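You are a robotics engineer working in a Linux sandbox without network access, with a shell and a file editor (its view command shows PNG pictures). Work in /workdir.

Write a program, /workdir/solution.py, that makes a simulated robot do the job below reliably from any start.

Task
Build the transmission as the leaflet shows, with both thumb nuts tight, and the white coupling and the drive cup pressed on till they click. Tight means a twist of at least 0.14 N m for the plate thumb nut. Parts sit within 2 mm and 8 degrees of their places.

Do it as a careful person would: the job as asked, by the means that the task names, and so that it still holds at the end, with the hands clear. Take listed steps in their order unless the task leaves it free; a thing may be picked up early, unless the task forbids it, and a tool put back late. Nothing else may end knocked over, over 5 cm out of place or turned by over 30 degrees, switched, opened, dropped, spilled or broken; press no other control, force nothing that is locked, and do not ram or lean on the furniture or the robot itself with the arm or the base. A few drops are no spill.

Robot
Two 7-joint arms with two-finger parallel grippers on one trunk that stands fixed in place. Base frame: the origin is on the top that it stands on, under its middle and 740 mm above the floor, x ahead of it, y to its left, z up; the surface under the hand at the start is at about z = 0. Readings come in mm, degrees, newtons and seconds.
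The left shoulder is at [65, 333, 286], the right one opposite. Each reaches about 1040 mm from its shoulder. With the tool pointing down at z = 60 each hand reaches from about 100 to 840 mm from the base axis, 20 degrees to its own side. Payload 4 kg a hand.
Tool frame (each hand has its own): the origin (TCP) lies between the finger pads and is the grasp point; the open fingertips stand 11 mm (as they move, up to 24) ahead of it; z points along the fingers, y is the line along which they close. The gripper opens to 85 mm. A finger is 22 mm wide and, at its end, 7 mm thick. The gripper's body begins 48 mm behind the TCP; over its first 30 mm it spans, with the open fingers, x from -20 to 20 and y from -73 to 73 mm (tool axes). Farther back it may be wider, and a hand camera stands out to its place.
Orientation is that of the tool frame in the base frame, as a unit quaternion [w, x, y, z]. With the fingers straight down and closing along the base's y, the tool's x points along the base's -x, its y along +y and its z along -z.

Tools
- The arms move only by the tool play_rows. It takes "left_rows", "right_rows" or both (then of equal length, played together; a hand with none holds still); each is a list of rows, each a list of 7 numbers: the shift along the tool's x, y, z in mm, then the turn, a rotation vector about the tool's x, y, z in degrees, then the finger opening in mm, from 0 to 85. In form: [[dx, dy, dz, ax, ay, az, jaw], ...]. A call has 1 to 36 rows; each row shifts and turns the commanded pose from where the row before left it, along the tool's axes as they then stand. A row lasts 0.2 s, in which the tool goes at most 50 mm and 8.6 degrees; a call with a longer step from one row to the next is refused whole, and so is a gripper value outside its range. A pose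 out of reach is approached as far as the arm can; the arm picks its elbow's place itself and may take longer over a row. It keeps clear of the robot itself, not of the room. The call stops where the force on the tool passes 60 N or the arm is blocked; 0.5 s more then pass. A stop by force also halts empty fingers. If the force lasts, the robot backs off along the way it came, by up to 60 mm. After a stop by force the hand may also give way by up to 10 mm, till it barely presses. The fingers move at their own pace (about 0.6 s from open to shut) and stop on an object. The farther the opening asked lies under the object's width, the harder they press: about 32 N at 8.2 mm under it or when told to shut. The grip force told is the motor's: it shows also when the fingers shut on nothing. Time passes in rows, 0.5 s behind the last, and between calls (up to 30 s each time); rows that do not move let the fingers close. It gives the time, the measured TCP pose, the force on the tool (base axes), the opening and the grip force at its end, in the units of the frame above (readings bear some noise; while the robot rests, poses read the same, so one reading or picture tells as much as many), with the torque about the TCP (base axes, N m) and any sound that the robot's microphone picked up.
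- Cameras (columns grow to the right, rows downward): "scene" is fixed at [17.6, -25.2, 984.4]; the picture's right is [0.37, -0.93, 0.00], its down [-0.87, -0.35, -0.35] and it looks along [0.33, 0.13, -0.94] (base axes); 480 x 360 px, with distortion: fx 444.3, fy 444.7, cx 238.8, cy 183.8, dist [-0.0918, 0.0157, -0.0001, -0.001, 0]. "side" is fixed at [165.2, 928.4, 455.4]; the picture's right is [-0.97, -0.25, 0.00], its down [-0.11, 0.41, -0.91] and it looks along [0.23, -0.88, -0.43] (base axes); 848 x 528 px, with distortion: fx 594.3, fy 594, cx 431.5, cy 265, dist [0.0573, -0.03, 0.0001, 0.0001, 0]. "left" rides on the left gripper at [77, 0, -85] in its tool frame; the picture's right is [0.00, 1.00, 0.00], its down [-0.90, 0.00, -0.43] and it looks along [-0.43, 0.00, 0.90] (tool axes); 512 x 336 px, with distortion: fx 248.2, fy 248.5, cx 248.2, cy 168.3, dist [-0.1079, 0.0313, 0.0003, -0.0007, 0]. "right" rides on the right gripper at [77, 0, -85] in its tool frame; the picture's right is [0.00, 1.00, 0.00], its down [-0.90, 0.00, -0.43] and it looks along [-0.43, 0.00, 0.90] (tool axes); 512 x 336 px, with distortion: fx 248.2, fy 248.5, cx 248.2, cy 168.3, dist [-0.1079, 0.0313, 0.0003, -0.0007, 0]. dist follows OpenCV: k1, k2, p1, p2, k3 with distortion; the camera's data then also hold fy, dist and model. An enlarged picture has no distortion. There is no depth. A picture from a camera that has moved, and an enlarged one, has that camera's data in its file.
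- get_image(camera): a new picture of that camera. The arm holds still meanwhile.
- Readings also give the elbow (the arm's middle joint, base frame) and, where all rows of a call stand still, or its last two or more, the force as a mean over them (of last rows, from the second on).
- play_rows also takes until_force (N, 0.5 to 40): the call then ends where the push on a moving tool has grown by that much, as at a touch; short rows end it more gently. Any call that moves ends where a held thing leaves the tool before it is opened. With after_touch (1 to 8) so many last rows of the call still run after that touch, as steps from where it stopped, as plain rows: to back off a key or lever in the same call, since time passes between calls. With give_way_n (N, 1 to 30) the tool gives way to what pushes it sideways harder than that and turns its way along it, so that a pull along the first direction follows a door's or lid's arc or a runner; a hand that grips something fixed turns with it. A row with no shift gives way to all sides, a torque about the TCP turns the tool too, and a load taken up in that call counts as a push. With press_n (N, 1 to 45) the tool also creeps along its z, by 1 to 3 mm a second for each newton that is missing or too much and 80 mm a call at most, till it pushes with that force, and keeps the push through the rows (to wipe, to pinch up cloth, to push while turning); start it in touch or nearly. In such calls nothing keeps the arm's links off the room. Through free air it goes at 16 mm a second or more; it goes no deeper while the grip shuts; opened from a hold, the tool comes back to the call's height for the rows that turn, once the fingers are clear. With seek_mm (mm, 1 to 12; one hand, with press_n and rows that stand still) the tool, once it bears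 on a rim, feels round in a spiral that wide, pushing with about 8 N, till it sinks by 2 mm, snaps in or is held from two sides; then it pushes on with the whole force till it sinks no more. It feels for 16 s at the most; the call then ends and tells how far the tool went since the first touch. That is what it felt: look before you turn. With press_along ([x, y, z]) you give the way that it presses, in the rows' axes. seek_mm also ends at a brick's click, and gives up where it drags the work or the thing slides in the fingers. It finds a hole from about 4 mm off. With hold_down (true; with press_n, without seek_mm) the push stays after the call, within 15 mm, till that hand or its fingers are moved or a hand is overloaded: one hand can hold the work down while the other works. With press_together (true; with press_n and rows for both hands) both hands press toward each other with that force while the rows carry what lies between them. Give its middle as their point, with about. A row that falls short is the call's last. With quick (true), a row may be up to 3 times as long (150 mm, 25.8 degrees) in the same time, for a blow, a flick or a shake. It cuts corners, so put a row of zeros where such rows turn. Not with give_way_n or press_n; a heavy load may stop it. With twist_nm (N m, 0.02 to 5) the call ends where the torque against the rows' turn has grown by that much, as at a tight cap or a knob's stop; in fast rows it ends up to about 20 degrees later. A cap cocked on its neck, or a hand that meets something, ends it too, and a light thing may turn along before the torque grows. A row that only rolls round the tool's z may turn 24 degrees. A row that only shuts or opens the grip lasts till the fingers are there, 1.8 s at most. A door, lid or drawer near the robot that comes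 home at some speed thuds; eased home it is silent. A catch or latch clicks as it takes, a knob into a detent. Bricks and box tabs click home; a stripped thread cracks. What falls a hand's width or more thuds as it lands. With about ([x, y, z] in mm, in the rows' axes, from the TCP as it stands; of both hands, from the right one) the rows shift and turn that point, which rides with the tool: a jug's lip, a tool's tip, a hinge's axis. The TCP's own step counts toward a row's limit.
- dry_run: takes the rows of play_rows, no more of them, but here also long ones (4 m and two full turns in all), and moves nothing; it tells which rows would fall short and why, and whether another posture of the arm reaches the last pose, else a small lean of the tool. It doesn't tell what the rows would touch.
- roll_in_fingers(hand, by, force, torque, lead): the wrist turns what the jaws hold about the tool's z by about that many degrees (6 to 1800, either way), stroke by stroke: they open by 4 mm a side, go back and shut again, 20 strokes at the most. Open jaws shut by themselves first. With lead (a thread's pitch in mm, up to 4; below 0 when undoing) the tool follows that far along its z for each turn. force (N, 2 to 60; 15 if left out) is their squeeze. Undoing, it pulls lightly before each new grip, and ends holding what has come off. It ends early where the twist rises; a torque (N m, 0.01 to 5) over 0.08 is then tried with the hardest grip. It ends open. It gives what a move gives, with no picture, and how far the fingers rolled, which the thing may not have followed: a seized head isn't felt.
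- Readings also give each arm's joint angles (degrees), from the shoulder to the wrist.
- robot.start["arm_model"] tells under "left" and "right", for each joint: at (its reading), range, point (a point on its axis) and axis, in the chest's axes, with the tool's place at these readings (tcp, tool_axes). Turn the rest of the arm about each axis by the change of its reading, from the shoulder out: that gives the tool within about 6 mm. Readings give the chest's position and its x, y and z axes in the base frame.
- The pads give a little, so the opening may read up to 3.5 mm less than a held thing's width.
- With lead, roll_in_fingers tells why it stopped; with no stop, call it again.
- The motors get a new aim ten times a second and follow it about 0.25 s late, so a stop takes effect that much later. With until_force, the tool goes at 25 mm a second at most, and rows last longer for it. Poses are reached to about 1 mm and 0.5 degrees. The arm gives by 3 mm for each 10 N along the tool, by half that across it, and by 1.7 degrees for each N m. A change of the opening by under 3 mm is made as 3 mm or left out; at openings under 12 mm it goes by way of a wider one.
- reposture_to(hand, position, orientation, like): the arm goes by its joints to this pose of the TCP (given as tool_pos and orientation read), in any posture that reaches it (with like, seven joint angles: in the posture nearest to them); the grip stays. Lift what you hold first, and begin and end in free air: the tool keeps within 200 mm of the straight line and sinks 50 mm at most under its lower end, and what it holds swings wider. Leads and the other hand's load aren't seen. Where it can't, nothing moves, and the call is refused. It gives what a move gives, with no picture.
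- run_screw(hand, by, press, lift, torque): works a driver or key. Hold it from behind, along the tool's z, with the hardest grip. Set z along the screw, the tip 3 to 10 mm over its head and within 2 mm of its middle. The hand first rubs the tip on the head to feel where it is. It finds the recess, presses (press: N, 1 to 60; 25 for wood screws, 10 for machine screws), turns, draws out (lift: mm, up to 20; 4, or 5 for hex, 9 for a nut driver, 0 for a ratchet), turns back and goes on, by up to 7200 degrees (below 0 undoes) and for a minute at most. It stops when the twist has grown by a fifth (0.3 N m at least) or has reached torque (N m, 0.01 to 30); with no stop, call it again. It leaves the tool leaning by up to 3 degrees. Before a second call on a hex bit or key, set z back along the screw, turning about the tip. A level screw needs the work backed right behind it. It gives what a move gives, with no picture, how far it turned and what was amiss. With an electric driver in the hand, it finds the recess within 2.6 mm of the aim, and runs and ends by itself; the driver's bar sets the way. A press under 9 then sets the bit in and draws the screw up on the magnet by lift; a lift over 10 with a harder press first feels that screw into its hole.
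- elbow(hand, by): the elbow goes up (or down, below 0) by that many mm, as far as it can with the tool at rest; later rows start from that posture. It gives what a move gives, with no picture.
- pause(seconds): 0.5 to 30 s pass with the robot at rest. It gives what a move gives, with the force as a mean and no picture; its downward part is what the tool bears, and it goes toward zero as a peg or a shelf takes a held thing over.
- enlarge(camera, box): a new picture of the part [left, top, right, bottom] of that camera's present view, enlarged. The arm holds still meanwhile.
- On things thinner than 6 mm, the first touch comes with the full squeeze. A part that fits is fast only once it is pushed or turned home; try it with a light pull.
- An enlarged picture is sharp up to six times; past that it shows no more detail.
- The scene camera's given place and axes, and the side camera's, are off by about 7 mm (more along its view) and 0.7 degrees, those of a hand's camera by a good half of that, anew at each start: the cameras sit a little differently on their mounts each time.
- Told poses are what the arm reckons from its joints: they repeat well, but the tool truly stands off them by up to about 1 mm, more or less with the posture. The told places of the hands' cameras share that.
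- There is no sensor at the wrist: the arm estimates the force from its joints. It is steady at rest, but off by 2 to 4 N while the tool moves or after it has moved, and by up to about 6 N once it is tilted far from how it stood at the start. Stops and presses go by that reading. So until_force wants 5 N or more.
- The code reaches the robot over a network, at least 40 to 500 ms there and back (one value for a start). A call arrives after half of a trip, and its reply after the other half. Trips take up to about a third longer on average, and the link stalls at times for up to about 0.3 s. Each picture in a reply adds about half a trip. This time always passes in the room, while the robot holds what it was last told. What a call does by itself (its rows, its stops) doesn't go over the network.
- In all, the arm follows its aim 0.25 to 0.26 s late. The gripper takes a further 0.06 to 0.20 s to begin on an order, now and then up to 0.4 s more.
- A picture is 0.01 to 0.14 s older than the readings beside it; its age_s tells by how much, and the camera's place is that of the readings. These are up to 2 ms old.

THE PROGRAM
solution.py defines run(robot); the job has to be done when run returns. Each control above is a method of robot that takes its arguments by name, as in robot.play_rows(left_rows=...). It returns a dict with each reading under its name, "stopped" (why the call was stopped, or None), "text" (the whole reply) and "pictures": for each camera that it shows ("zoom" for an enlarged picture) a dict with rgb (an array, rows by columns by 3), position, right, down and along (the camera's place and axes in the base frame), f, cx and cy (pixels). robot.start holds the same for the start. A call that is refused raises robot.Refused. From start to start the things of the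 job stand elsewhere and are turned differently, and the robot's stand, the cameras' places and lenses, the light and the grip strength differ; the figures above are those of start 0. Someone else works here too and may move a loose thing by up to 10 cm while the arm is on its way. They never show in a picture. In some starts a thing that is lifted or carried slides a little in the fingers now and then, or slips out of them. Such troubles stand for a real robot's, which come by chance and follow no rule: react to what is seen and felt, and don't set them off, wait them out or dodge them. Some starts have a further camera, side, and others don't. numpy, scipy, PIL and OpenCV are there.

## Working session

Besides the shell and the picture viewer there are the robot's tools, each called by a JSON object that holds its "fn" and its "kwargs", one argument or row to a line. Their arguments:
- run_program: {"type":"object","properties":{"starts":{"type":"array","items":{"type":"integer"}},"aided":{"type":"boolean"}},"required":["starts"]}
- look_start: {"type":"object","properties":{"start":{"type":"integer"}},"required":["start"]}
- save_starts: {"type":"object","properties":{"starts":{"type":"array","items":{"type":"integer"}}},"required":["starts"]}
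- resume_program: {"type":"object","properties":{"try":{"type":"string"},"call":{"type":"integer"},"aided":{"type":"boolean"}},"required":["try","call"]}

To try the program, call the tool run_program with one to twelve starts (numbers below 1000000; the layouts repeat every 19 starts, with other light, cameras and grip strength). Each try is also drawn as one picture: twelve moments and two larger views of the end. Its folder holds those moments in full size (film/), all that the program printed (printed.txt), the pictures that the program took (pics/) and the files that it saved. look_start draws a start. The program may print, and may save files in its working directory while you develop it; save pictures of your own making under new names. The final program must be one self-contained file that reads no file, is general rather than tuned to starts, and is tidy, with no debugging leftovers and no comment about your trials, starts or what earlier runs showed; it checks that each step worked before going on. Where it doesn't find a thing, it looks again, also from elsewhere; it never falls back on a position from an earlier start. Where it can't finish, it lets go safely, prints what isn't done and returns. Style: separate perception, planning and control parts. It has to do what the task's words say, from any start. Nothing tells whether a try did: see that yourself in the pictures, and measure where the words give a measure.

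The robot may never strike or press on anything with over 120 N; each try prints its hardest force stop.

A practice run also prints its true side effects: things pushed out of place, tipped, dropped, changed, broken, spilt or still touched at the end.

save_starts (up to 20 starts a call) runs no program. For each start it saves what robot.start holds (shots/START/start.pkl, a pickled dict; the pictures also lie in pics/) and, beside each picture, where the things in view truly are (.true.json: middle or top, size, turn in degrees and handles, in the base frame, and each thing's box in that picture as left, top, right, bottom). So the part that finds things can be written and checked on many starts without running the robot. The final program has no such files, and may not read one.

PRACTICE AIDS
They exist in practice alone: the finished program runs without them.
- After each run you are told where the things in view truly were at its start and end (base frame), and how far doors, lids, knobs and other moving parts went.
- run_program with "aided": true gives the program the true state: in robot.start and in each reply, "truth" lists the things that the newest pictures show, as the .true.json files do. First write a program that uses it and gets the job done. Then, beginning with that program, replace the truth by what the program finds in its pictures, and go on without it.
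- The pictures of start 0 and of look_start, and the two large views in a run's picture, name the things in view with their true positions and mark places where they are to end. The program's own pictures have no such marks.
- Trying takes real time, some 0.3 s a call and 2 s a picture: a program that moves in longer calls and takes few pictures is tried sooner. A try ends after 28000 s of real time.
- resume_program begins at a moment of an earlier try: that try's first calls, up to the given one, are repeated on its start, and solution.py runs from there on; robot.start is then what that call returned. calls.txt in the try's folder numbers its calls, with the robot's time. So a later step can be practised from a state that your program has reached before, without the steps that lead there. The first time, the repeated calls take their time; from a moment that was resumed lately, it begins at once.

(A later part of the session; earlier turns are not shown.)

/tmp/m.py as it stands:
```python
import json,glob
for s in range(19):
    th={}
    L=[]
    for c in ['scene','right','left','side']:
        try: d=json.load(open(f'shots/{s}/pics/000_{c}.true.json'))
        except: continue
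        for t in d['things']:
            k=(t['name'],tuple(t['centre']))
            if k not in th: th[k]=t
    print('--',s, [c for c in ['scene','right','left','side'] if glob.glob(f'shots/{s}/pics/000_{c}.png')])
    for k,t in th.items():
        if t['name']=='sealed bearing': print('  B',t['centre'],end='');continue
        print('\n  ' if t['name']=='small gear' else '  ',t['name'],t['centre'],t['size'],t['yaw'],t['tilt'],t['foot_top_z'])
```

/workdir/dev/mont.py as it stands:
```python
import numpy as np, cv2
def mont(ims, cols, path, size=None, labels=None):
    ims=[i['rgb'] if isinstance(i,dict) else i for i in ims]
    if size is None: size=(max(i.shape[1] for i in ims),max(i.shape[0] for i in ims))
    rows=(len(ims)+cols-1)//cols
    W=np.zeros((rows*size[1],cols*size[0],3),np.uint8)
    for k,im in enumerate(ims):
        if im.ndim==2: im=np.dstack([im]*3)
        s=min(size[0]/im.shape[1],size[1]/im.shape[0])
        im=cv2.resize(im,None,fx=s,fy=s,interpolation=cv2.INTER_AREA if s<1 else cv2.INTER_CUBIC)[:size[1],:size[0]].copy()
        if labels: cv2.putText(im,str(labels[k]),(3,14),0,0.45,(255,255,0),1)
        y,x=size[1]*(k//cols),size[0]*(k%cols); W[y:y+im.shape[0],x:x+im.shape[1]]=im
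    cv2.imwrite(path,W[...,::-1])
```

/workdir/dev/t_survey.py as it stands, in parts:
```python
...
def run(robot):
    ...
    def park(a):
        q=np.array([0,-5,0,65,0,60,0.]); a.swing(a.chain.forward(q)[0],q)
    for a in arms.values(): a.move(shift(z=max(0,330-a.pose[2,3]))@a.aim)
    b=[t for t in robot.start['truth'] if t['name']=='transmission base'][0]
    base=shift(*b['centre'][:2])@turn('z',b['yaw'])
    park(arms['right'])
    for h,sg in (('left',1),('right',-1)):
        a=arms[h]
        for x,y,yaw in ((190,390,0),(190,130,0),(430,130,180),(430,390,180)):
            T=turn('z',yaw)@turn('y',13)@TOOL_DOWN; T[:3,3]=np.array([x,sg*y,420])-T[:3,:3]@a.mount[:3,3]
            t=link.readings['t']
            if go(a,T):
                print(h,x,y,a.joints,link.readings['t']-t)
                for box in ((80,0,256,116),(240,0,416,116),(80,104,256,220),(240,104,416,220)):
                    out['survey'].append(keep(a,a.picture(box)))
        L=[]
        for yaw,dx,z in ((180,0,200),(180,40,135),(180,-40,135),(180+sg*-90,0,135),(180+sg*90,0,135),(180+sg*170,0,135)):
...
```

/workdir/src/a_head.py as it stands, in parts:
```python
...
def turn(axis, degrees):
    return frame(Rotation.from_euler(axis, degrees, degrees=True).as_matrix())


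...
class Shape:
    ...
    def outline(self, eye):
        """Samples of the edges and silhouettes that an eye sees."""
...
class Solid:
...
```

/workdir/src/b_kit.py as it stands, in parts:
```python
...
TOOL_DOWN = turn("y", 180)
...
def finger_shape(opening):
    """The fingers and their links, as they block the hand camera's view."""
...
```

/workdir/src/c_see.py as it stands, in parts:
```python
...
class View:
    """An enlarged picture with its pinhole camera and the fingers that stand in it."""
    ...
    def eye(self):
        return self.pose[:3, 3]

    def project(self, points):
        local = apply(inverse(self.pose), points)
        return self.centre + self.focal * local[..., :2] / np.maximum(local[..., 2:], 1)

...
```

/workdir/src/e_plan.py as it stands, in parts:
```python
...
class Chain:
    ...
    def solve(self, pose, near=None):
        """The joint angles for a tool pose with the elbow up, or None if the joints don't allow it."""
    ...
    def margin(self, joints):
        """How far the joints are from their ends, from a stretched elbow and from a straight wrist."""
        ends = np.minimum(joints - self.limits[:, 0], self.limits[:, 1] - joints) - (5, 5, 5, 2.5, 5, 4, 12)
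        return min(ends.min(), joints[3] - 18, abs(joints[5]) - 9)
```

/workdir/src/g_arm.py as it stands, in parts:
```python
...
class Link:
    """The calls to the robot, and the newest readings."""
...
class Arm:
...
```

```bash
cd /workdir; python3 /tmp/m.py | head -80; cat dev/g3.py; python3 -c "
import pickle
s=pickle.load(open('shots/0/start.pkl','rb'))
print(s.keys()); print(s['arm_model']['left']); print(s['text'])"
```

```text
-- 0 ['scene', 'right', 'left', 'side']
   transmission base [336.0, 82.0, 35.0] [196.0, 84.0, 69.0] -87.0 0 [0.0, 69.0]
  B [296.0, 375.0, 18.0]  B [296.0, 319.0, 18.0]  B [296.0, 263.0, 18.0]  B [244.0, 375.0, 18.0]  B [244.0, 319.0, 18.0]  B [244.0, 263.0, 18.0]
   small gear [530.0, 352.0, 28.0] [23.0, 23.0, 56.0] -75.0 0 [0.0, 56.0]
   idler gear [178.0, 469.0, 24.0] [31.0, 31.0, 48.0] 87.0 0 [0.0, 48.0]
   large gear [376.0, 227.0, 35.0] [47.0, 47.0, 56.0] -164.0 0 [7.0, 63.0]
   pillar sleeve [205.0, 227.0, 23.0] [16.0, 15.0, 31.0] 164.0 0 [7.0, 38.0]
   pillar sleeve [105.0, 228.0, 16.0] [16.0, 15.0, 31.0] 18.0 0 [0.0, 31.0]
   upper plate [398.0, -151.0, 19.0] [176.0, 56.0, 8.0] -90.0 0 [15.0, 23.0]
   plate thumb nut [205.0, -18.0, 7.0] [20.0, 20.0, 13.0] 27.0 0 [0.0, 13.0]
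   plate thumb nut [184.0, 85.0, 7.0] [20.0, 20.0, 13.0] -22.0 0 [0.0, 13.0]
   motor coupling [242.0, 47.0, 8.0] [16.0, 16.0, 15.0] 118.0 0 [0.0, 15.0]
-- 1 ['scene', 'right', 'left', 'side']
   transmission base [361.0, 41.0, 35.0] [196.0, 84.0, 69.0] -82.0 0 [0.0, 69.0]
  B [284.0, 319.0, 18.0]  B [283.0, 263.0, 18.0]  B [281.0, 207.0, 18.0]  B [232.0, 320.0, 18.0]  B [231.0, 265.0, 18.0]  B [229.0, 209.0, 18.0]
   small gear [259.0, 413.0, 28.0] [23.0, 23.0, 56.0] -150.0 0 [0.0, 56.0]
   idler gear [168.0, 386.0, 24.0] [31.0, 31.0, 48.0] 119.0 0 [0.0, 48.0]
   large gear [463.0, 358.0, 24.0] [47.0, 47.0, 56.0] -168.0 37 [-15.0, 63.0]
   pillar sleeve [237.0, 143.0, 8.0] [16.0, 15.0, 31.0] -179.0 90 [-2.0, 18.0]
   pillar sleeve [238.0, -34.0, 16.0] [16.0, 15.0, 31.0] -88.0 0 [0.0, 31.0]
   upper plate [398.0, -201.0, 19.0] [176.0, 56.0, 8.0] -90.0 0 [15.0, 23.0]
   plate thumb nut [190.0, 59.0, 7.0] [20.0, 20.0, 13.0] -26.0 0 [0.0, 13.0]
   plate thumb nut [446.0, -82.0, 7.0] [20.0, 20.0, 13.0] 80.0 0 [0.0, 13.0]
   motor coupling [244.0, -224.0, 15.0] [16.0, 16.0, 15.0] 125.0 0 [7.0, 22.0]
-- 2 ['scene', 'right', 'left', 'side']
   transmission base [284.0, 24.0, 35.0] [196.0, 84.0, 69.0] -99.0 0 [0.0, 69.0]
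  B [246.0, 325.0, 18.0]  B [246.0, 269.0, 18.0]  B [246.0, 213.0, 18.0]  B [194.0, 325.0, 18.0]  B [194.0, 269.0, 18.0]  B [194.0, 213.0, 18.0]
   small gear [233.0, 398.0, 28.0] [23.0, 23.0, 56.0] 37.0 0 [0.0, 56.0]
   idler gear [466.0, 284.0, 24.0] [31.0, 31.0, 48.0] 146.0 0 [0.0, 48.0]
   large gear [67.0, 173.0, 28.0] [47.0, 47.0, 56.0] 155.0 0 [0.0, 56.0]
   pillar sleeve [137.0, 136.0, 16.0] [16.0, 15.0, 31.0] -19.0 0 [0.0, 31.0]
   pillar sleeve [306.0, 358.0, 23.0] [16.0, 15.0, 31.0] 95.0 0 [7.0, 38.0]
   upper plate [348.0, -201.0, 19.0] [176.0, 56.0, 8.0] -90.0 0 [15.0, 23.0]
   plate thumb nut [187.0, -60.0, 7.0] [20.0, 20.0, 13.0] 127.0 0 [0.0, 13.0]
   plate thumb nut [174.0, -261.0, 14.0] [20.0, 20.0, 13.0] 14.0 0 [7.0, 20.0]
   motor coupling [397.0, -11.0, 8.0] [16.0, 16.0, 15.0] -34.0 0 [0.0, 15.0]
-- 3 ['scene', 'right', 'left', 'side']
   transmission base [304.0, 121.0, 35.0] [196.0, 84.0, 69.0] -86.0 0 [0.0, 69.0]
  B [219.0, 408.0, 18.0]  B [219.0, 352.0, 18.0]  B [220.0, 296.0, 18.0]  B [167.0, 407.0, 18.0]  B [168.0, 351.0, 18.0]  B [168.0, 295.0, 18.0]
   small gear [129.0, 275.0, 35.0] [23.0, 23.0, 56.0] -55.0 0 [7.0, 63.0]
   idler gear [312.0, 430.0, 31.0] [31.0, 31.0, 48.0] -34.0 0 [7.0, 55.0]
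   large gear [269.0, 491.0, 28.0] [47.0, 47.0, 56.0] -10.0 0 [0.0, 56.0]
   pillar sleeve [395.0, 150.0, 16.0] [16.0, 15.0, 31.0] 175.0 0 [0.0, 31.0]
   pillar sleeve [236.0, 234.0, 8.0] [16.0, 15.0, 31.0] -178.0 90 [0.0, 15.0]
   upper plate [348.0, -101.0, 19.0] [176.0, 56.0, 8.0] -90.0 0 [15.0, 23.0]
   plate thumb nut [263.0, -37.0, 14.0] [20.0, 20.0, 13.0] -102.0 0 [7.0, 20.0]
   plate thumb nut [162.0, -191.0, 14.0] [20.0, 20.0, 13.0] -146.0 0 [7.0, 20.0]
   motor coupling [223.0, 212.0, 8.0] [16.0, 16.0, 15.0] 100.0 0 [0.0, 15.0]
-- 4 ['scene', 'right', 'left', 'side']
   transmission base [283.0, 25.0, 35.0] [196.0, 84.0, 69.0] -97.0 0 [0.0, 69.0]
  B [246.0, 325.0, 18.0]  B [246.0, 269.0, 18.0]  B [246.0, 213.0, 18.0]  B [194.0, 325.0, 18.0]  B [194.0, 269.0, 18.0]  B [194.0, 213.0, 18.0]
   small gear [155.0, 77.0, 28.0] [23.0, 23.0, 56.0] -36.0 0 [0.0, 56.0]
   idler gear [195.0, 419.0, 24.0] [31.0, 31.0, 48.0] -93.0 0 [0.0, 48.0]
   large gear [333.0, 237.0, 35.0] [47.0, 47.0, 56.0] 96.0 0 [7.0, 63.0]
   pillar sleeve [118.0, 123.0, 16.0] [16.0, 15.0, 31.0] 43.0 0 [0.0, 31.0]
   pillar sleeve [507.0, 298.0, 16.0] [16.0, 15.0, 31.0] 128.0 0 [0.0, 31.0]
   upper plate [348.0, -201.0, 19.0] [176.0, 56.0, 8.0] -90.0 0 [15.0, 23.0]
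   plate thumb nut [225.0, -292.0, 14.0] [20.0, 20.0, 13.0] -27.0 0 [7.0, 20.0]
   plate thumb nut [236.0, -230.0, 14.0] [20.0, 20.0, 13.0] 178.0 0 [7.0, 20.0]
   motor coupling [380.0, -35.0, 8.0] [16.0, 16.0, 15.0] -107.0 0 [0.0, 15.0]
-- 5 ['scene', 'right', 'left', 'side']
   transmission base [320.0, -11.0, 35.0] [196.0, 84.0, 69.0] -87.0 0 [0.0, 69.0]
  B [277.0, 277.0, 18.0]  B [280.0, 221.0, 18.0]  B [283.0, 165.0, 18.0]  B [225.0, 275.0, 18.0]  B [228.0, 219.0, 18.0]  B [231.0, 163.0, 18.0]
   small gear [138.0, 287.0, 11.0] [23.0, 23.0, 56.0] -87.0 90 [-2.0, 25.0]
   idler gear [403.0, 320.0, 31.0] [31.0, 31.0, 48.0] 97.0 0 [7.0, 55.0]
   large gear [198.0, -86.0, 28.0] [47.0, 47.0, 56.0] -44.0 0 [0.0, 56.0]
   pillar sleeve [493.0, 308.0, 16.0] [16.0, 15.0, 31.0] 83.0 0 [0.0, 31.0]
   pillar sleeve [203.0, 24.0, 16.0] [16.0, 15.0, 31.0] -48.0 0 [0.0, 31.0]
   upper plate [398.0, -251.0, 19.0] [176.0, 56.0, 8.0] -90.0 0 [15.0, 23.0]
   plate thumb nut [434.0, 33.0, 7.0] [20.0, 20.0, 13.0] 152.0 0 [0.0, 13.0]
   plate thumb nut [241.0, -309.0, 14.0] [20.0, 20.0, 13.0] 70.0 0 [7.0, 20.0]
   motor coupling [99.0, -261.0, 8.0] [16.0, 16.0, 15.0] -21.0 0 [0.0, 15.0]
-- 6 ['scene', 'right', 'left', 'side']
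   transmission base [316.0, 43.0, 35.0] [196.0, 84.0, 69.0] -82.0 0 [0.0, 69.0]
  B [296.0, 325.0, 18.0]  B [296.0, 269.0, 18.0]  B [296.0, 213.0, 18.0]  B [244.0, 325.0, 18.0]  B [244.0, 269.0, 18.0]  B [244.0, 213.0, 18.0]
   small gear [98.0, 213.0, 28.0] [23.0, 23.0, 56.0] -15.0 0 [0.0, 56.0]
   idler gear [521.0, 329.0, 24.0] [31.0, 31.0, 48.0] 58.0 0 [0.0, 48.0]
   large gear [189.0, 2.0, 28.0] [47.0, 47.0, 56.0] -19.0 0 [0.0, 56.0]
   pillar sleeve [383.0, 345.0, 23.0] [16.0, 15.0, 31.0] 16.0 0 [7.0, 38.0]
   pillar sleeve [227.0, 99.0, 16.0] [16.0, 15.0, 31.0] -179.0 0 [0.0, 31.0]
from g2 import *
np.set_printoptions(precision=2,suppress=True,linewidth=150)
def rev2(cyls,rims,bores=()):
    s=Shape([circle(0,0,r,z,60) for r,z in rims],[(0,0,*c) for c in cyls],(),[(0,0,*c) for c in bores])
    def contour(eye):
        out=[s.curves]
        for cx,cy,r,z0,z1 in s.cyls:
            d=math.hypot(*eye[:2])
            for sg in (-1,1):
                a=math.atan2(eye[1],eye[0])+sg*math.acos(min(1,r/d)); x,y=r*math.cos(a),r*math.sin(a); t=np.linspace(z0,z1,14)[1:-1]
                out.append(np.stack([x+0*t,y+0*t,t,0*t,0*t,1+0*t],1))
        return np.vstack(out)
    s.contour=contour; return s
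def gear(H):
    return lambda rs,rt,c,rh,zh,R,z1,z0: rev2([(rs,1.2,H-c),(rh,10,zh),(R,z0,z1)],[(rt,H),(rs,H-c),(rh,zh),(rh,z1),(R,z1),(R,z0),(rs,1.2)])
M=dict(large=(gear(56),[3.8,2.6,1.2,5.7,35,24.7,28,16],[376,227,7]),small=(gear(56),[3.8,2.6,1.2,5.7,35,12.7,28,16],[530,352,0]),idler=(gear(48),[3.8,2.6,1.2,5.7,35,16.7,28,16],[178,469,0]),
 sleeve=(lambda R,r,r2:rev2([(R,0,31)],[(R,0),(R,31),(r,31),(r2,30)],[(r,25,31)]),[7.6,4,3.3],[205,227,7]),
 bear=(lambda R,a,b,c:rev2([(R,0,7)],[(R,0),(R,7),(a,7),(b,7),(c,7)]),[11,9.4,5.7,4.4],[296,263,14]),
 nut=(lambda R,r:rev2([(R,1,13)],[(R,1),(R,13),(r,13)]),[10,3.2],[184,85,0]),
 coup=(lambda R,z1,r,z2,rt,a,b:rev2([(R,0,z1),(r,z1,z2)],[(R,0),(R,z1),(r,z2),(rt,15),(R,a),(R,b)]),[8,9.5,5.3,14,4.3,4,6],[242,47,0]),
 cup=(lambda R,H,r,r2:rev2([(R,0,H)],[(R,0),(R,H),(r,H),(r2,H-1)],[(r,10,H)]),[9,20,6.8,6],[313,-181,7]))
ims=[]
for k,(mk,g,p) in M.items():
    g=np.array(g,float); V=[vv(f'{k}{j}') for j in range(3) if f'{k}{j}' in o]; P=[np.array(p,float) for v in V]
    for i,v in enumerate(V):
        best=(-1,)
        sh=mk(*g); Mx=inv(v.T)@T_(p=P[i]); e=inv(Mx)[:3,3]; C=sh.contour(e); C=C[sh.visible(C,e)]
        for rng,st in ((10 if k=='cup' else 3,.5),):
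            for dx in np.arange(-rng,rng+.1,st):
                for dy in np.arange(-rng,rng+.1,st):
                    s=v.match(C,inv(v.T)@T_(p=np.array(p)+[dx,dy,0]),2)[2].mean()
                    if s>best[0]: best=(s,np.array(p)+[dx,dy,0])
        P[i]=best[1]
    for L in (6,4,4,3,3,2,2):
        sh=mk(*g); D=[]
        for v,p_ in zip(V,P):
            Mx=inv(v.T)@T_(p=p_); e=inv(Mx)[:3,3]; C=sh.contour(e); vis=sh.visible(C,e); D.append((e,vis,*v.match(C[vis],Mx,L)))
        def res(x):
            s2=mk(*(g+x[:len(g)])); out=[x[:len(g)]*.3]
            for i,(v,p_,(e,vis,q,nn,w)) in enumerate(zip(V,P,D)):
                out.append(w*((v.px(ap(inv(v.T)@T_(p=p_+[*x[len(g)+2*i:][:2],0]),s2.contour(e)[vis][:,:3]))-q)*nn).sum(1))
            return np.concatenate(out)
        x=least_squares(res,np.zeros(len(g)+2*len(V)),loss='cauchy',f_scale=.7).x; g=g+x[:len(g)]; P=[p_+[*x[len(g)+2*i:][:2],0] for i,p_ in enumerate(P)]
    print(k,g,*P)
    for j in (0,2): ims.append(draw(V[j],mk(*g),inv(V[j].T)@T_(p=P[j]),2,True))
mont(ims,6,'/tmp/a.png',(300,340))
dict_keys(['stopped', 'text', 't', 'left_tool_pos', 'left_orientation', 'left_ft_force', 'left_ft_torque', 'left_grip_width', 'left_grasp_force', 'left_joint angles', 'left_elbow', 'right_tool_pos', 'right_orientation', 'right_ft_force', 'right_ft_torque', 'right_grip_width', 'right_grasp_force', 'right_joint angles', 'right_elbow', 'chest position', 'chest axes', 'pictures', 'arm_model'])
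{'at': [57.73, 20.22, 82.42, 105.66, -21.04, 72.65, -149.24], 'range': [[-175.0, 175.0], [-126.0, 126.0], [-175.0, 175.0], [2.0, 145.0], [-175.0, 175.0], [-117.0, 117.0], [-175.0, 175.0]], 'point': [[60.0, 330.0, -128.3], [64.5, 332.9, 0.0], [108.8, 274.8, 197.5], [150.0, 207.9, 392.7], [323.6, 304.0, 328.6], [410.6, 355.6, 297.1], [410.9, 355.5, 129.6]], 'axis': [[0.0, 0.0, -1.0], [0.8455, 0.5339, 0.0], [0.1845, -0.2922, 0.9384], [-0.3851, 0.8569, 0.3426], [0.8209, 0.4877, -0.2972], [-0.5108, 0.8597, -0.0002], [0.001, 0.0004, -1.0]], 'slides': [False, False, False, False, False, False, False], 'tcp': [411.0, 355.5, -12.4], 'tool_axes': [[-1.0, 0.0008, -0.001], [0.0008, 1.0, 0.0004], [0.001, 0.0004, -1.0]]}
t: 0.0
left_tool_pos: [411.2, 355.6, 273.2]
left_orientation: [0.001, 0.0, 1.0, 0.0]
left_ft_force: [0.0, 0.0, 0.0]
left_ft_torque: [0.0, 0.0, 0.0]
left_grip_width: 85.1
left_grasp_force: 0.1
left_joint angles: [57.7, 20.2, 82.4, 105.7, -21.0, 72.7, -149.2]
left_elbow: [150.0, 207.8, 678.0]
right_tool_pos: [375.5, -24.6, 342.4]
right_orientation: [0.0, 0.0, 1.0, 0.0]
right_ft_force: [0.0, 0.0, 0.0]
right_ft_torque: [0.0, 0.0, 0.0]
right_grip_width: 85.1
right_grasp_force: 0.0
right_joint angles: [42.8, 17.6, -1.5, 78.8, 0.4, 83.6, 135.7]
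right_elbow: [157.1, -248.1, 686.9]
chest position: [0.0, -0.1, 285.7]
chest axes: [[1.0, 0.0, 0.0], [0.0, 1.0, 0.0], [0.0, 0.0, 1.0]]Traceback (most recent call last):
  File "/tmp/m.py", line 13, in <module>
    if t['name']=='sealed bearing': print('  B',t['centre'],end='');continue
                                    ~~~~~^^^^^^^^^^^^^^^^^^^^^^^^^^
BrokenPipeError: [Errno 32] Broken pipe
```

View /workdir/start0/pics/000_scene.png

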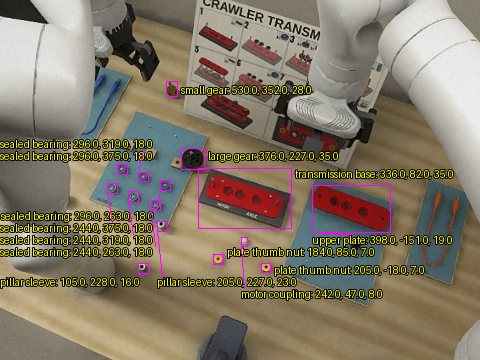

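View /workdir/start0/pics/000_side.png

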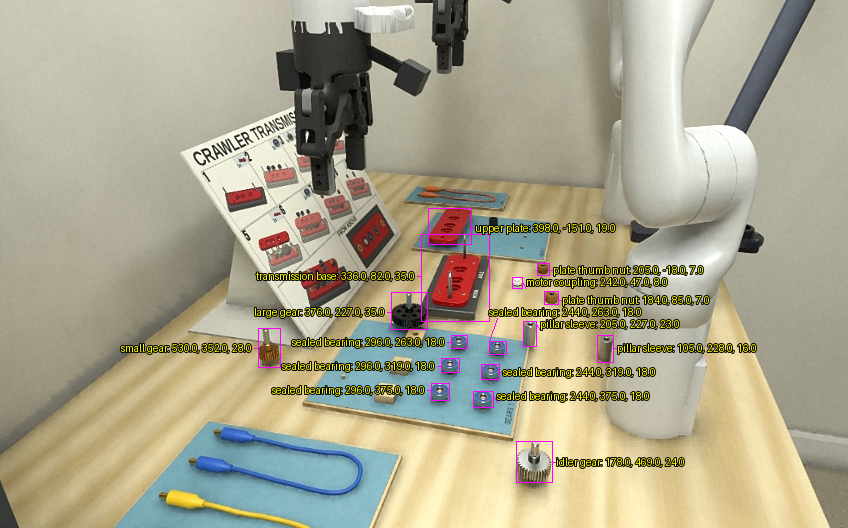

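```bash
cd /workdir; cat > dev/common.py <<'EOF'
import sys, pickle, glob, os, time
sys.path.insert(0,'/workdir/dev')
from mont import mont
_src=''.join(open(f).read() for f in sorted(glob.glob('/workdir/src/*.py')))
open('/tmp/sol_all.py','w').write(_src)
sys.path.insert(0,'/tmp')
from sol_all import *
import sol_all
np.set_printoptions(precision=2,suppress=True,linewidth=160)
class FakeRobot:
    class Refused(Exception): pass
    def __init__(s,start): s.start=start
EOF
cat > /tmp/t1.py <<'EOF'
from common import *
st=pickle.load(open('/workdir/shots/0/start.pkl','rb'))
link=Link(FakeRobot(st)); arms={h:Arm(link,h) for h in ('left','right')}
for h,sg in (('left',1),('right',-1)):
    a=arms[h]
    for x,y in ((190,390),(220,420),(190,130),(190,200),(300,130),(300,390),(430,130),(430,390)):
        ok=[]
        for yaw in range(-180,180,30):
            T=turn('z',yaw)@turn('y',13)@TOOL_DOWN; T[:3,3]=np.array([x,sg*y,420])-T[:3,:3]@a.mount[:3,3]
            q=a.chain.solve(T)
            if q is not None: ok.append((yaw,int(a.chain.margin(q))))
        print(h,x,sg*y,ok)
EOF
cd dev; PYTHONPATH=/workdir/dev python3 /tmp/t1.py
```

```text
Traceback (most recent call last):
  File "/tmp/t1.py", line 1, in <module>
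    from common import *
  File "/workdir/dev/common.py", line 3, in <module>
    from mont import mont
  File "/workdir/dev/mont.py", line 1, in <module>
    import numpy as np, cv2
ModuleNotFoundError: No module named 'cv2'
```

```bash
cd /workdir/dev; echo "PP=$PYTHONPATH"; PYTHONPATH=$PYTHONPATH:/workdir/dev python3 /tmp/t1.py
```

```text
left 190 390 [(-180, 15), (-150, 14), (-120, 16), (-90, 20), (-60, 24), (-30, 11), (60, 0), (90, 16), (120, 22), (150, 18)]
left 220 420 [(-180, 16), (-150, 15), (-120, 17), (-90, 21), (-60, 27), (-30, 17), (0, 0), (60, 0), (90, 17), (120, 26), (150, 21)]
left 190 130 [(-180, 24), (-150, 31), (-120, 23), (-90, 4), (0, 19), (30, 31), (60, 25), (90, 20), (120, 17), (150, 19)]
left 190 200 [(-180, 18), (-150, 24), (-120, 27), (-90, 9), (0, 8), (30, 26), (60, 24), (90, 18), (120, 15), (150, 15)]
left 300 130 [(-180, 27), (-150, 35), (-120, 31), (-90, 18), (0, 10), (30, 29), (60, 35), (90, 30), (120, 24), (150, 23)]
left 300 390 [(-180, 18), (-150, 19), (-120, 23), (-90, 30), (-60, 30), (-30, 11), (60, 12), (90, 30), (120, 29), (150, 22)]
left 430 130 [(-180, 38), (-150, 40), (-120, 31), (-90, 22), (-60, 7), (0, 4), (30, 21), (60, 30), (90, 39), (120, 39), (150, 35)]
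left 430 390 [(-180, 30), (-150, 31), (-120, 38), (-90, 34), (-60, 27), (-30, 12), (60, 20), (90, 30), (120, 38), (150, 34)]
right 190 -390 [(-180, 15), (-150, 18), (-120, 23), (-90, 16), (-60, 1), (30, 11), (60, 24), (90, 20), (120, 16), (150, 14)]
right 220 -420 [(-180, 17), (-150, 21), (-120, 26), (-90, 18), (-60, 0), (0, 0), (30, 17), (60, 27), (90, 21), (120, 17), (150, 15)]
right 190 -130 [(-180, 24), (-150, 19), (-120, 18), (-90, 20), (-60, 26), (-30, 31), (0, 19), (30, 0), (90, 4), (120, 23), (150, 31)]
right 190 -200 [(-180, 19), (-150, 15), (-120, 15), (-90, 19), (-60, 24), (-30, 27), (0, 8), (90, 9), (120, 27), (150, 24)]
right 300 -130 [(-180, 28), (-150, 24), (-120, 24), (-90, 30), (-60, 35), (-30, 29), (0, 10), (90, 18), (120, 31), (150, 35)]
right 300 -390 [(-180, 19), (-150, 23), (-120, 29), (-90, 30), (-60, 12), (30, 11), (60, 30), (90, 30), (120, 23), (150, 19)]
right 430 -130 [(-180, 38), (-150, 36), (-120, 39), (-90, 39), (-60, 30), (-30, 21), (0, 5), (60, 7), (90, 22), (120, 31), (150, 40)]
right 430 -390 [(-180, 30), (-150, 35), (-120, 37), (-90, 29), (-60, 20), (30, 12), (60, 27), (90, 34), (120, 38), (150, 31)]
```

```bash
cd /workdir; sed -i 's/((190,390,0),(190,130,0),(430,130,180),(430,390,180))/((215,400,180),(180,130,180),(430,130,180),(430,390,180))/' dev/t_survey.py; cat src/*.py dev/t_survey.py > solution.py
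```

```text
(no output)
```

{"fn": "run_program", "kwargs": {
  "starts": [0,1,5,11],
  "aided": true
}}

```text
start 0: the program ran to its end; ended at 161 s after 71 calls; force stops 0; side effects: none; picture: runs/009_start0/film.png
truly, at the start (base frame, mm): transmission base middle [336.0, 82.0, 35.0], turned -87.0 degrees; sealed bearing middle [296.0, 375.0, 18.0], turned -90.0 degrees; sealed bearing middle [296.0, 319.0, 18.0], turned -90.0 degrees; sealed bearing middle [296.0, 263.0, 18.0], turned -90.0 degrees; sealed bearing middle [244.0, 375.0, 18.0], turned -90.0 degrees; sealed bearing middle [244.0, 319.0, 18.0], turned -90.0 degrees; sealed bearing middle [244.0, 263.0, 18.0], turned -90.0 degrees; small gear middle [530.0, 352.0, 28.0], turned -75.0 degrees; idler gear middle [178.0, 469.0, 24.0], turned 87.0 degrees; large gear middle [376.0, 227.0, 35.0], turned -164.0 degrees; pillar sleeve middle [205.0, 227.0, 23.0], turned 164.0 degrees; pillar sleeve middle [105.0, 228.0, 16.0], turned 18.0 degrees; upper plate middle [398.0, -151.0, 19.0], turned -90.0 degrees; plate thumb nut middle [205.0, -18.0, 7.0], turned 27.0 degrees; plate thumb nut middle [184.0, 85.0, 7.0], turned -22.0 degrees; motor coupling middle [242.0, 47.0, 8.0], turned 118.0 degrees
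truly, at the end (base frame, mm): transmission base middle [336.0, 82.0, 35.0], turned -87.0 degrees; sealed bearing middle [296.0, 375.0, 18.0], turned -90.0 degrees; sealed bearing middle [296.0, 319.0, 18.0], turned -90.0 degrees; sealed bearing middle [296.0, 263.0, 18.0], turned -90.0 degrees; sealed bearing middle [244.0, 375.0, 18.0], turned -90.0 degrees; sealed bearing middle [244.0, 319.0, 18.0], turned -90.0 degrees; sealed bearing middle [244.0, 263.0, 18.0], turned -90.0 degrees; small gear middle [530.0, 352.0, 28.0], turned -75.0 degrees; idler gear middle [178.0, 469.0, 24.0], turned 87.0 degrees; large gear middle [376.0, 227.0, 35.0], turned -164.0 degrees; pillar sleeve middle [205.0, 227.0, 23.0], turned 164.0 degrees; pillar sleeve middle [105.0, 228.0, 16.0], turned 18.0 degrees; upper plate middle [398.0, -151.0, 19.0], turned -90.0 degrees; plate thumb nut middle [205.0, -18.0, 7.0], turned 27.0 degrees; plate thumb nut middle [184.0, 85.0, 7.0], turned -22.0 degrees; motor coupling middle [242.0, 47.0, 8.0], turned 118.0 degrees
left 215 400 [-64.5 -34.7   1.1 126.7 -11.4  82.7  66.2] 11.8
left 180 130 [ 86.1 -14.3  -3.6 117.5  12.3  77.  -92.6] 9.7
left 430 130 [ 48.    1.9   9.3 103.8   8.5  64.7 -41.5] 4.200000000000003
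left 430 390 [-11.5  -7.    2.3 112.1  -3.4  62.5  15.2] 4.799999999999997
right 215 400 [-64.7 -34.4   0.9 126.4 -11.5  82.7  66.2] 4.200000000000003
right 180 130 [ 85.3 -14.5  -3.7 117.5  12.1  77.1 -91.8] 9.900000000000006
right 430 130 [ 46.8   1.6   8.3 104.    8.5  64.4 -41.4] 4.199999999999989
right 430 390 [-10.8  -6.9   2.9 111.8  -2.9  62.7  14.7] 4.6000000000000085

start 1: the program ran to its end; ended at 155 s after 71 calls; force stops 0; side effects: none; picture: runs/009_start1/film.png
truly, at the start (base frame, mm): transmission base middle [361.0, 41.0, 35.0], turned -82.0 degrees; sealed bearing middle [284.0, 319.0, 18.0], turned -91.0 degrees; sealed bearing middle [283.0, 263.0, 18.0], turned -91.0 degrees; sealed bearing middle [281.0, 207.0, 18.0], turned -91.0 degrees; sealed bearing middle [232.0, 320.0, 18.0], turned -91.0 degrees; sealed bearing middle [231.0, 265.0, 18.0], turned -91.0 degrees; sealed bearing middle [229.0, 209.0, 18.0], turned -91.0 degrees; small gear middle [259.0, 413.0, 28.0], turned -150.0 degrees; idler gear middle [168.0, 386.0, 24.0], turned 119.0 degrees; large gear middle [463.0, 358.0, 24.0], turned -168.0 degrees; pillar sleeve middle [237.0, 143.0, 8.0], turned -179.0 degrees; pillar sleeve middle [238.0, -34.0, 16.0], turned -88.0 degrees; upper plate middle [398.0, -201.0, 19.0], turned -90.0 degrees; plate thumb nut middle [190.0, 59.0, 7.0], turned -26.0 degrees; plate thumb nut middle [446.0, -82.0, 7.0], turned 80.0 degrees; motor coupling middle [244.0, -224.0, 15.0], turned 125.0 degrees
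truly, at the end (base frame, mm): transmission base middle [361.0, 41.0, 35.0], turned -82.0 degrees; sealed bearing middle [284.0, 319.0, 18.0], turned -91.0 degrees; sealed bearing middle [283.0, 263.0, 18.0], turned -91.0 degrees; sealed bearing middle [281.0, 207.0, 18.0], turned -91.0 degrees; sealed bearing middle [232.0, 320.0, 18.0], turned -91.0 degrees; sealed bearing middle [231.0, 265.0, 18.0], turned -91.0 degrees; sealed bearing middle [229.0, 209.0, 18.0], turned -91.0 degrees; small gear middle [259.0, 413.0, 28.0], turned -150.0 degrees; idler gear middle [168.0, 386.0, 24.0], turned 119.0 degrees; large gear middle [463.0, 358.0, 24.0], turned -168.0 degrees; pillar sleeve middle [237.0, 143.0, 8.0], turned -179.0 degrees; pillar sleeve middle [238.0, -34.0, 16.0], turned -88.0 degrees; upper plate middle [398.0, -201.0, 19.0], turned -90.0 degrees; plate thumb nut middle [190.0, 59.0, 7.0], turned -26.0 degrees; plate thumb nut middle [446.0, -82.0, 7.0], turned 80.0 degrees; motor coupling middle [244.0, -224.0, 15.0], turned 125.0 degrees
left 215 400 [-64.5 -34.8   1.  126.7 -11.4  82.6  66.1] 11.399999999999999
left 180 130 [ 85.3 -14.4  -4.2 117.5  12.3  77.  -92.1] 9.3
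left 430 130 [ 47.4   1.7   8.8 103.9   8.4  64.4 -41.4] 3.8000000000000007
left 430 390 [-1.40e+01 -6.90e+00  1.00e-01  1.12e+02 -3.70e+00  6.25e+01  1.55e+01] 4.200000000000003
right 215 400 [-64.8 -34.7   1.  126.5 -11.4  82.7  66.4] 4.099999999999994
right 180 130 [ 86.2 -14.7  -3.3 117.6  12.4  77.1 -92.2] 9.300000000000011
right 430 130 [ 49.6   1.6  11.2 103.9   8.5  64.5 -41.3] 3.8999999999999915
right 430 390 [-10.6  -7.    2.8 112.   -2.8  62.5  14.3] 4.200000000000003

start 5: the program ran to its end; ended at 150 s after 71 calls; force stops 0; side effects: none; picture: runs/009_start5/film.png
truly, at the start (base frame, mm): transmission base middle [320.0, -11.0, 35.0], turned -87.0 degrees; sealed bearing middle [277.0, 277.0, 18.0], turned -87.0 degrees; sealed bearing middle [280.0, 221.0, 18.0], turned -87.0 degrees; sealed bearing middle [283.0, 165.0, 18.0], turned -87.0 degrees; sealed bearing middle [225.0, 275.0, 18.0], turned -87.0 degrees; sealed bearing middle [228.0, 219.0, 18.0], turned -87.0 degrees; sealed bearing middle [231.0, 163.0, 18.0], turned -87.0 degrees; small gear middle [138.0, 287.0, 11.0], turned -87.0 degrees; idler gear middle [403.0, 320.0, 31.0], turned 97.0 degrees; large gear middle [198.0, -86.0, 28.0], turned -44.0 degrees; pillar sleeve middle [493.0, 308.0, 16.0], turned 83.0 degrees; pillar sleeve middle [203.0, 24.0, 16.0], turned -48.0 degrees; upper plate middle [398.0, -251.0, 19.0], turned -90.0 degrees; plate thumb nut middle [434.0, 33.0, 7.0], turned 152.0 degrees; plate thumb nut middle [241.0, -309.0, 14.0], turned 70.0 degrees; motor coupling middle [99.0, -261.0, 8.0], turned -21.0 degrees
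truly, at the end (base frame, mm): transmission base middle [320.0, -11.0, 35.0], turned -87.0 degrees; sealed bearing middle [277.0, 277.0, 18.0], turned -87.0 degrees; sealed bearing middle [280.0, 221.0, 18.0], turned -87.0 degrees; sealed bearing middle [283.0, 165.0, 18.0], turned -87.0 degrees; sealed bearing middle [225.0, 275.0, 18.0], turned -87.0 degrees; sealed bearing middle [228.0, 219.0, 18.0], turned -87.0 degrees; sealed bearing middle [231.0, 163.0, 18.0], turned -87.0 degrees; small gear middle [138.0, 287.0, 11.0], turned -87.0 degrees; idler gear middle [403.0, 320.0, 31.0], turned 97.0 degrees; large gear middle [198.0, -86.0, 28.0], turned -44.0 degrees; pillar sleeve middle [493.0, 308.0, 16.0], turned 83.0 degrees; pillar sleeve middle [203.0, 24.0, 16.0], turned -48.0 degrees; upper plate middle [398.0, -251.0, 19.0], turned -90.0 degrees; plate thumb nut middle [434.0, 33.0, 7.0], turned 152.0 degrees; plate thumb nut middle [241.0, -309.0, 14.0], turned 70.0 degrees; motor coupling middle [99.0, -261.0, 8.0], turned -21.0 degrees
left 215 400 [-64.4 -34.5   1.1 126.5 -11.3  82.8  66.2] 4.600000000000001
left 180 130 [ 85.9 -14.1  -3.5 117.3  12.2  77.2 -92.2] 9.5
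left 430 130 [ 46.5   1.7   8.1 104.    8.3  64.4 -41.2] 4.0
left 430 390 [-11.7  -7.    2.2 112.2  -3.3  62.5  15.2] 4.400000000000002
right 215 400 [-64.6 -34.6   1.  126.4 -11.4  82.7  66.4] 4.1000000000000085
right 180 130 [ 85.  -14.4  -4.4 117.4  12.3  77.3 -92. ] 9.599999999999994
right 430 130 [ 46.7   1.7   8.1 103.8   8.6  64.6 -41.9] 4.099999999999994
right 430 390 [-11.3  -7.2   2.6 112.2  -3.3  62.2  14.8] 4.300000000000011

start 11: the program ran to its end; ended at 160 s after 71 calls; force stops 0; side effects: none; picture: runs/009_start11/film.png
truly, at the start (base frame, mm): transmission base middle [338.0, -16.0, 35.0], turned -90.0 degrees; sealed bearing middle [296.0, 275.0, 18.0], turned -90.0 degrees; sealed bearing middle [296.0, 219.0, 18.0], turned -90.0 degrees; sealed bearing middle [296.0, 163.0, 18.0], turned -90.0 degrees; sealed bearing middle [244.0, 275.0, 18.0], turned -90.0 degrees; sealed bearing middle [244.0, 219.0, 18.0], turned -90.0 degrees; sealed bearing middle [244.0, 163.0, 18.0], turned -90.0 degrees; small gear middle [173.0, 364.0, 28.0], turned 122.0 degrees; idler gear middle [298.0, 387.0, 24.0], turned 141.0 degrees; large gear middle [198.0, -51.0, 28.0], turned -75.0 degrees; pillar sleeve middle [114.0, 265.0, 16.0], turned -169.0 degrees; pillar sleeve middle [547.0, 274.0, 16.0], turned 32.0 degrees; upper plate middle [398.0, -251.0, 19.0], turned -90.0 degrees; plate thumb nut middle [282.0, -357.0, 11.0], turned 67.0 degrees; plate thumb nut middle [251.0, 63.0, 7.0], turned -55.0 degrees; motor coupling middle [252.0, -53.0, 8.0], turned -179.0 degrees
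truly, at the end (base frame, mm): transmission base middle [338.0, -16.0, 35.0], turned -90.0 degrees; sealed bearing middle [296.0, 275.0, 18.0], turned -90.0 degrees; sealed bearing middle [296.0, 219.0, 18.0], turned -90.0 degrees; sealed bearing middle [296.0, 163.0, 18.0], turned -90.0 degrees; sealed bearing middle [244.0, 275.0, 18.0], turned -90.0 degrees; sealed bearing middle [244.0, 219.0, 18.0], turned -90.0 degrees; sealed bearing middle [244.0, 163.0, 18.0], turned -90.0 degrees; small gear middle [173.0, 364.0, 28.0], turned 122.0 degrees; idler gear middle [298.0, 387.0, 24.0], turned 141.0 degrees; large gear middle [198.0, -51.0, 28.0], turned -75.0 degrees; pillar sleeve middle [114.0, 265.0, 16.0], turned -169.0 degrees; pillar sleeve middle [547.0, 274.0, 16.0], turned 32.0 degrees; upper plate middle [398.0, -251.0, 19.0], turned -90.0 degrees; plate thumb nut middle [282.0, -357.0, 11.0], turned 67.0 degrees; plate thumb nut middle [251.0, 63.0, 7.0], turned -55.0 degrees; motor coupling middle [252.0, -53.0, 8.0], turned -179.0 degrees
left 215 400 [-64.4 -34.8   1.1 126.6 -11.3  82.7  66.3] 4.799999999999999
left 180 130 [ 86.1 -14.4  -3.6 117.4  12.2  77.2 -92.3] 10.200000000000001
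left 430 130 [ 48.5   1.8   9.8 103.9   8.6  64.6 -41.6] 4.800000000000001
left 430 390 [-12.9  -7.1   1.  112.1  -3.4  62.5  14.9] 5.100000000000001
right 215 400 [-64.7 -34.6   0.8 126.4 -11.4  82.8  66.2] 4.200000000000003
right 180 130 [ 85.8 -14.6  -3.4 117.5  12.2  77.2 -92.2] 10.199999999999989
right 430 130 [ 48.7   1.8  10.3 103.7   8.3  64.8 -41.3] 4.900000000000006
right 430 390 [-12.8  -7.1   1.2 112.1  -3.6  62.3  15.2] 5.0
```

```bash
cd /workdir/dev; export PYTHONPATH=$PYTHONPATH:/workdir/dev; cat >> common.py <<'EOF'
def load(s):
    f=sorted(glob.glob(f'/workdir/runs/*_start{s}/survey.pkl'))[-1]
    return pickle.load(open(f,'rb'))
def mkview(d,corr=np.eye(4)):
    v=View(d,corr,Solid(finger_shape(min(d['w'],85)),d['tool'])); v.hand=d['hand']; return v
def draw(v,items,im=None,sc=1):
    im=v.rgb.copy() if im is None else im
    if sc!=1: im=cv2.resize(im,None,fx=sc,fy=sc,interpolation=cv2.INTER_CUBIC)
    for sh,pose,col in items:
        p,_,_=v.outline(sh,pose)
        for x,y in (v.project(p)+.5)*sc-.5: 
            im[int(round(y)),int(round(x))]=col
    return im
EOF
python3 -c "
from common import *
o=load(1)
S=o['survey']
order=[]
for a in range(0,8,2):
    for r in (0,2):
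        order+= [a*4+r,a*4+r+1,a*4+4+r,a*4+4+r+1]
mont([S[i]['rgb'] for i in order[:16]],4,'/tmp/a.png',(450,293),order[:16])
mont([S[i]['rgb'] for i in order[16:]],4,'/tmp/b.png',(450,293),order[16:])
"
```

```text
(no output)
```

View /tmp/a.png

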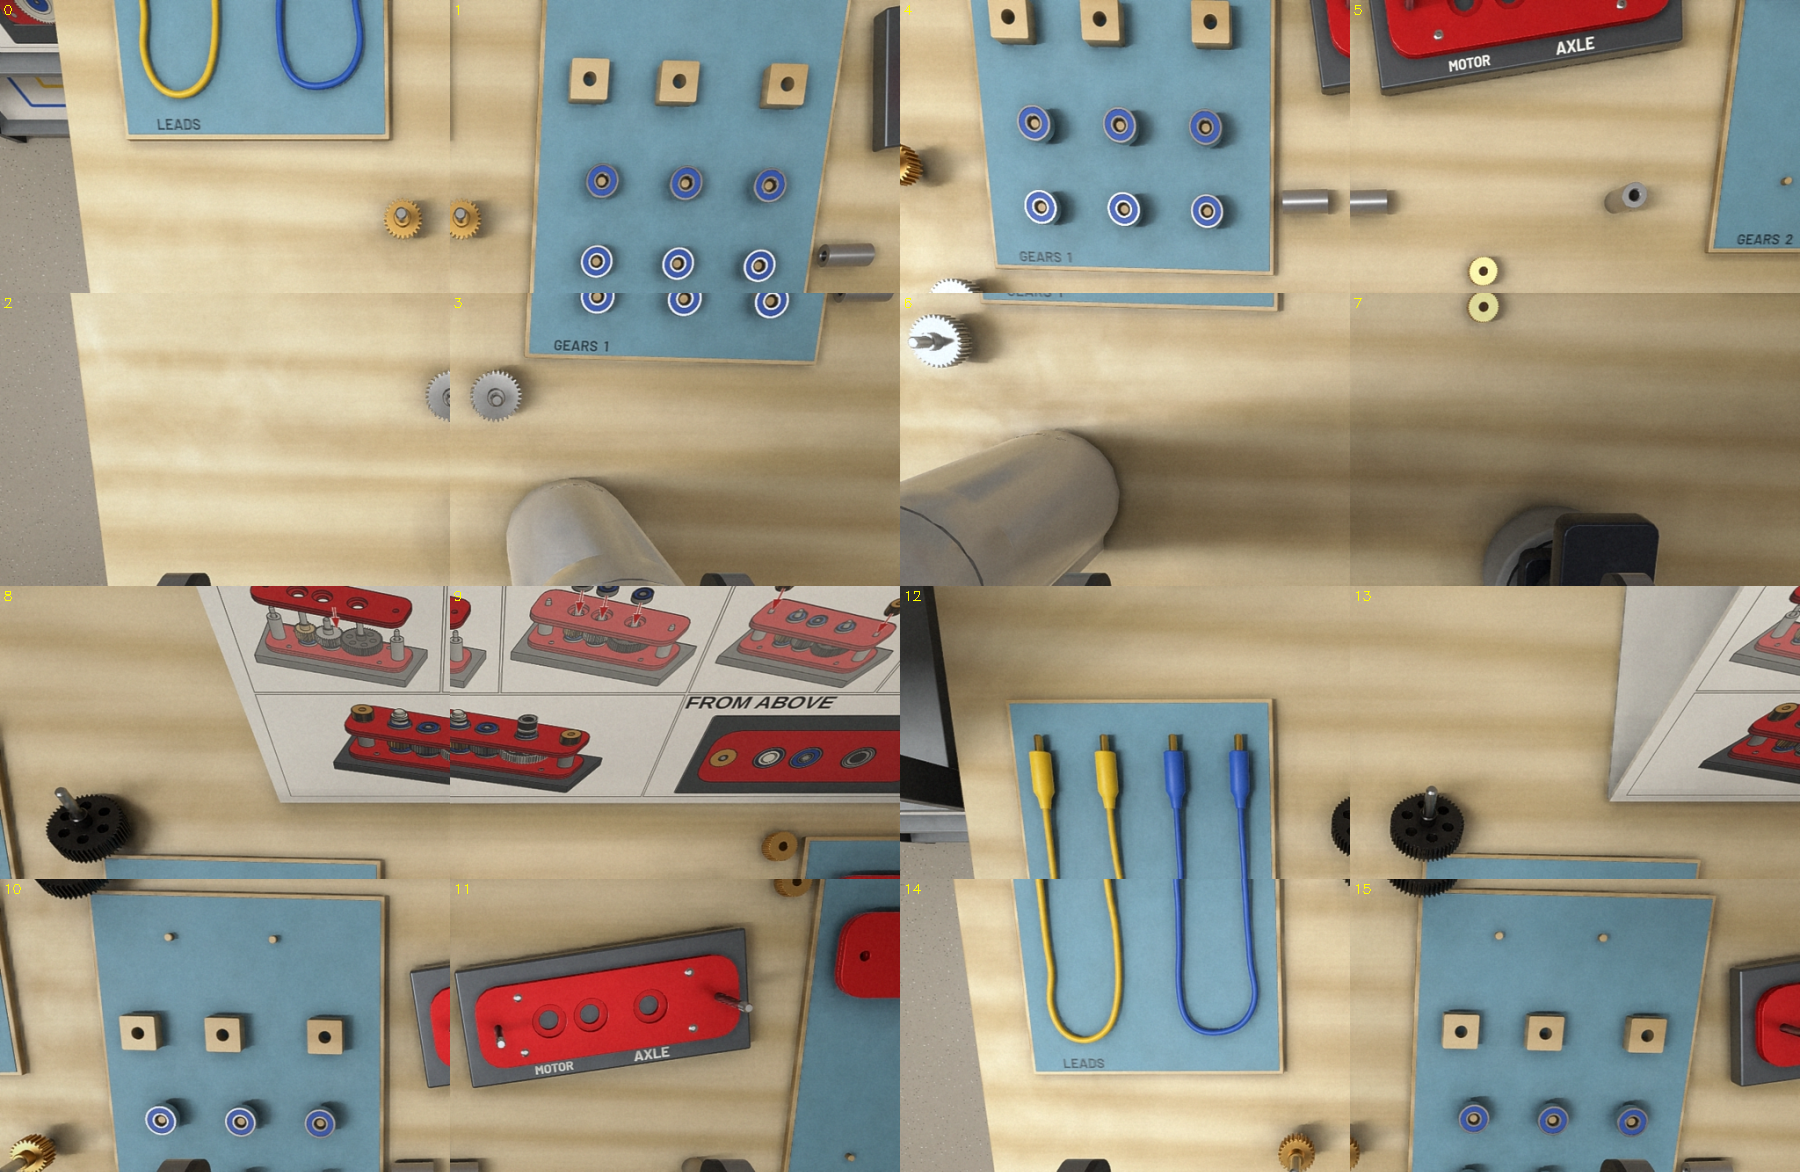

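```bash
cd /workdir; sed -i "/print(h,x,y,a.joints/d" dev/t_survey.py; cat src/*.py dev/t_survey.py > solution.py
```

```text
(no output)
```

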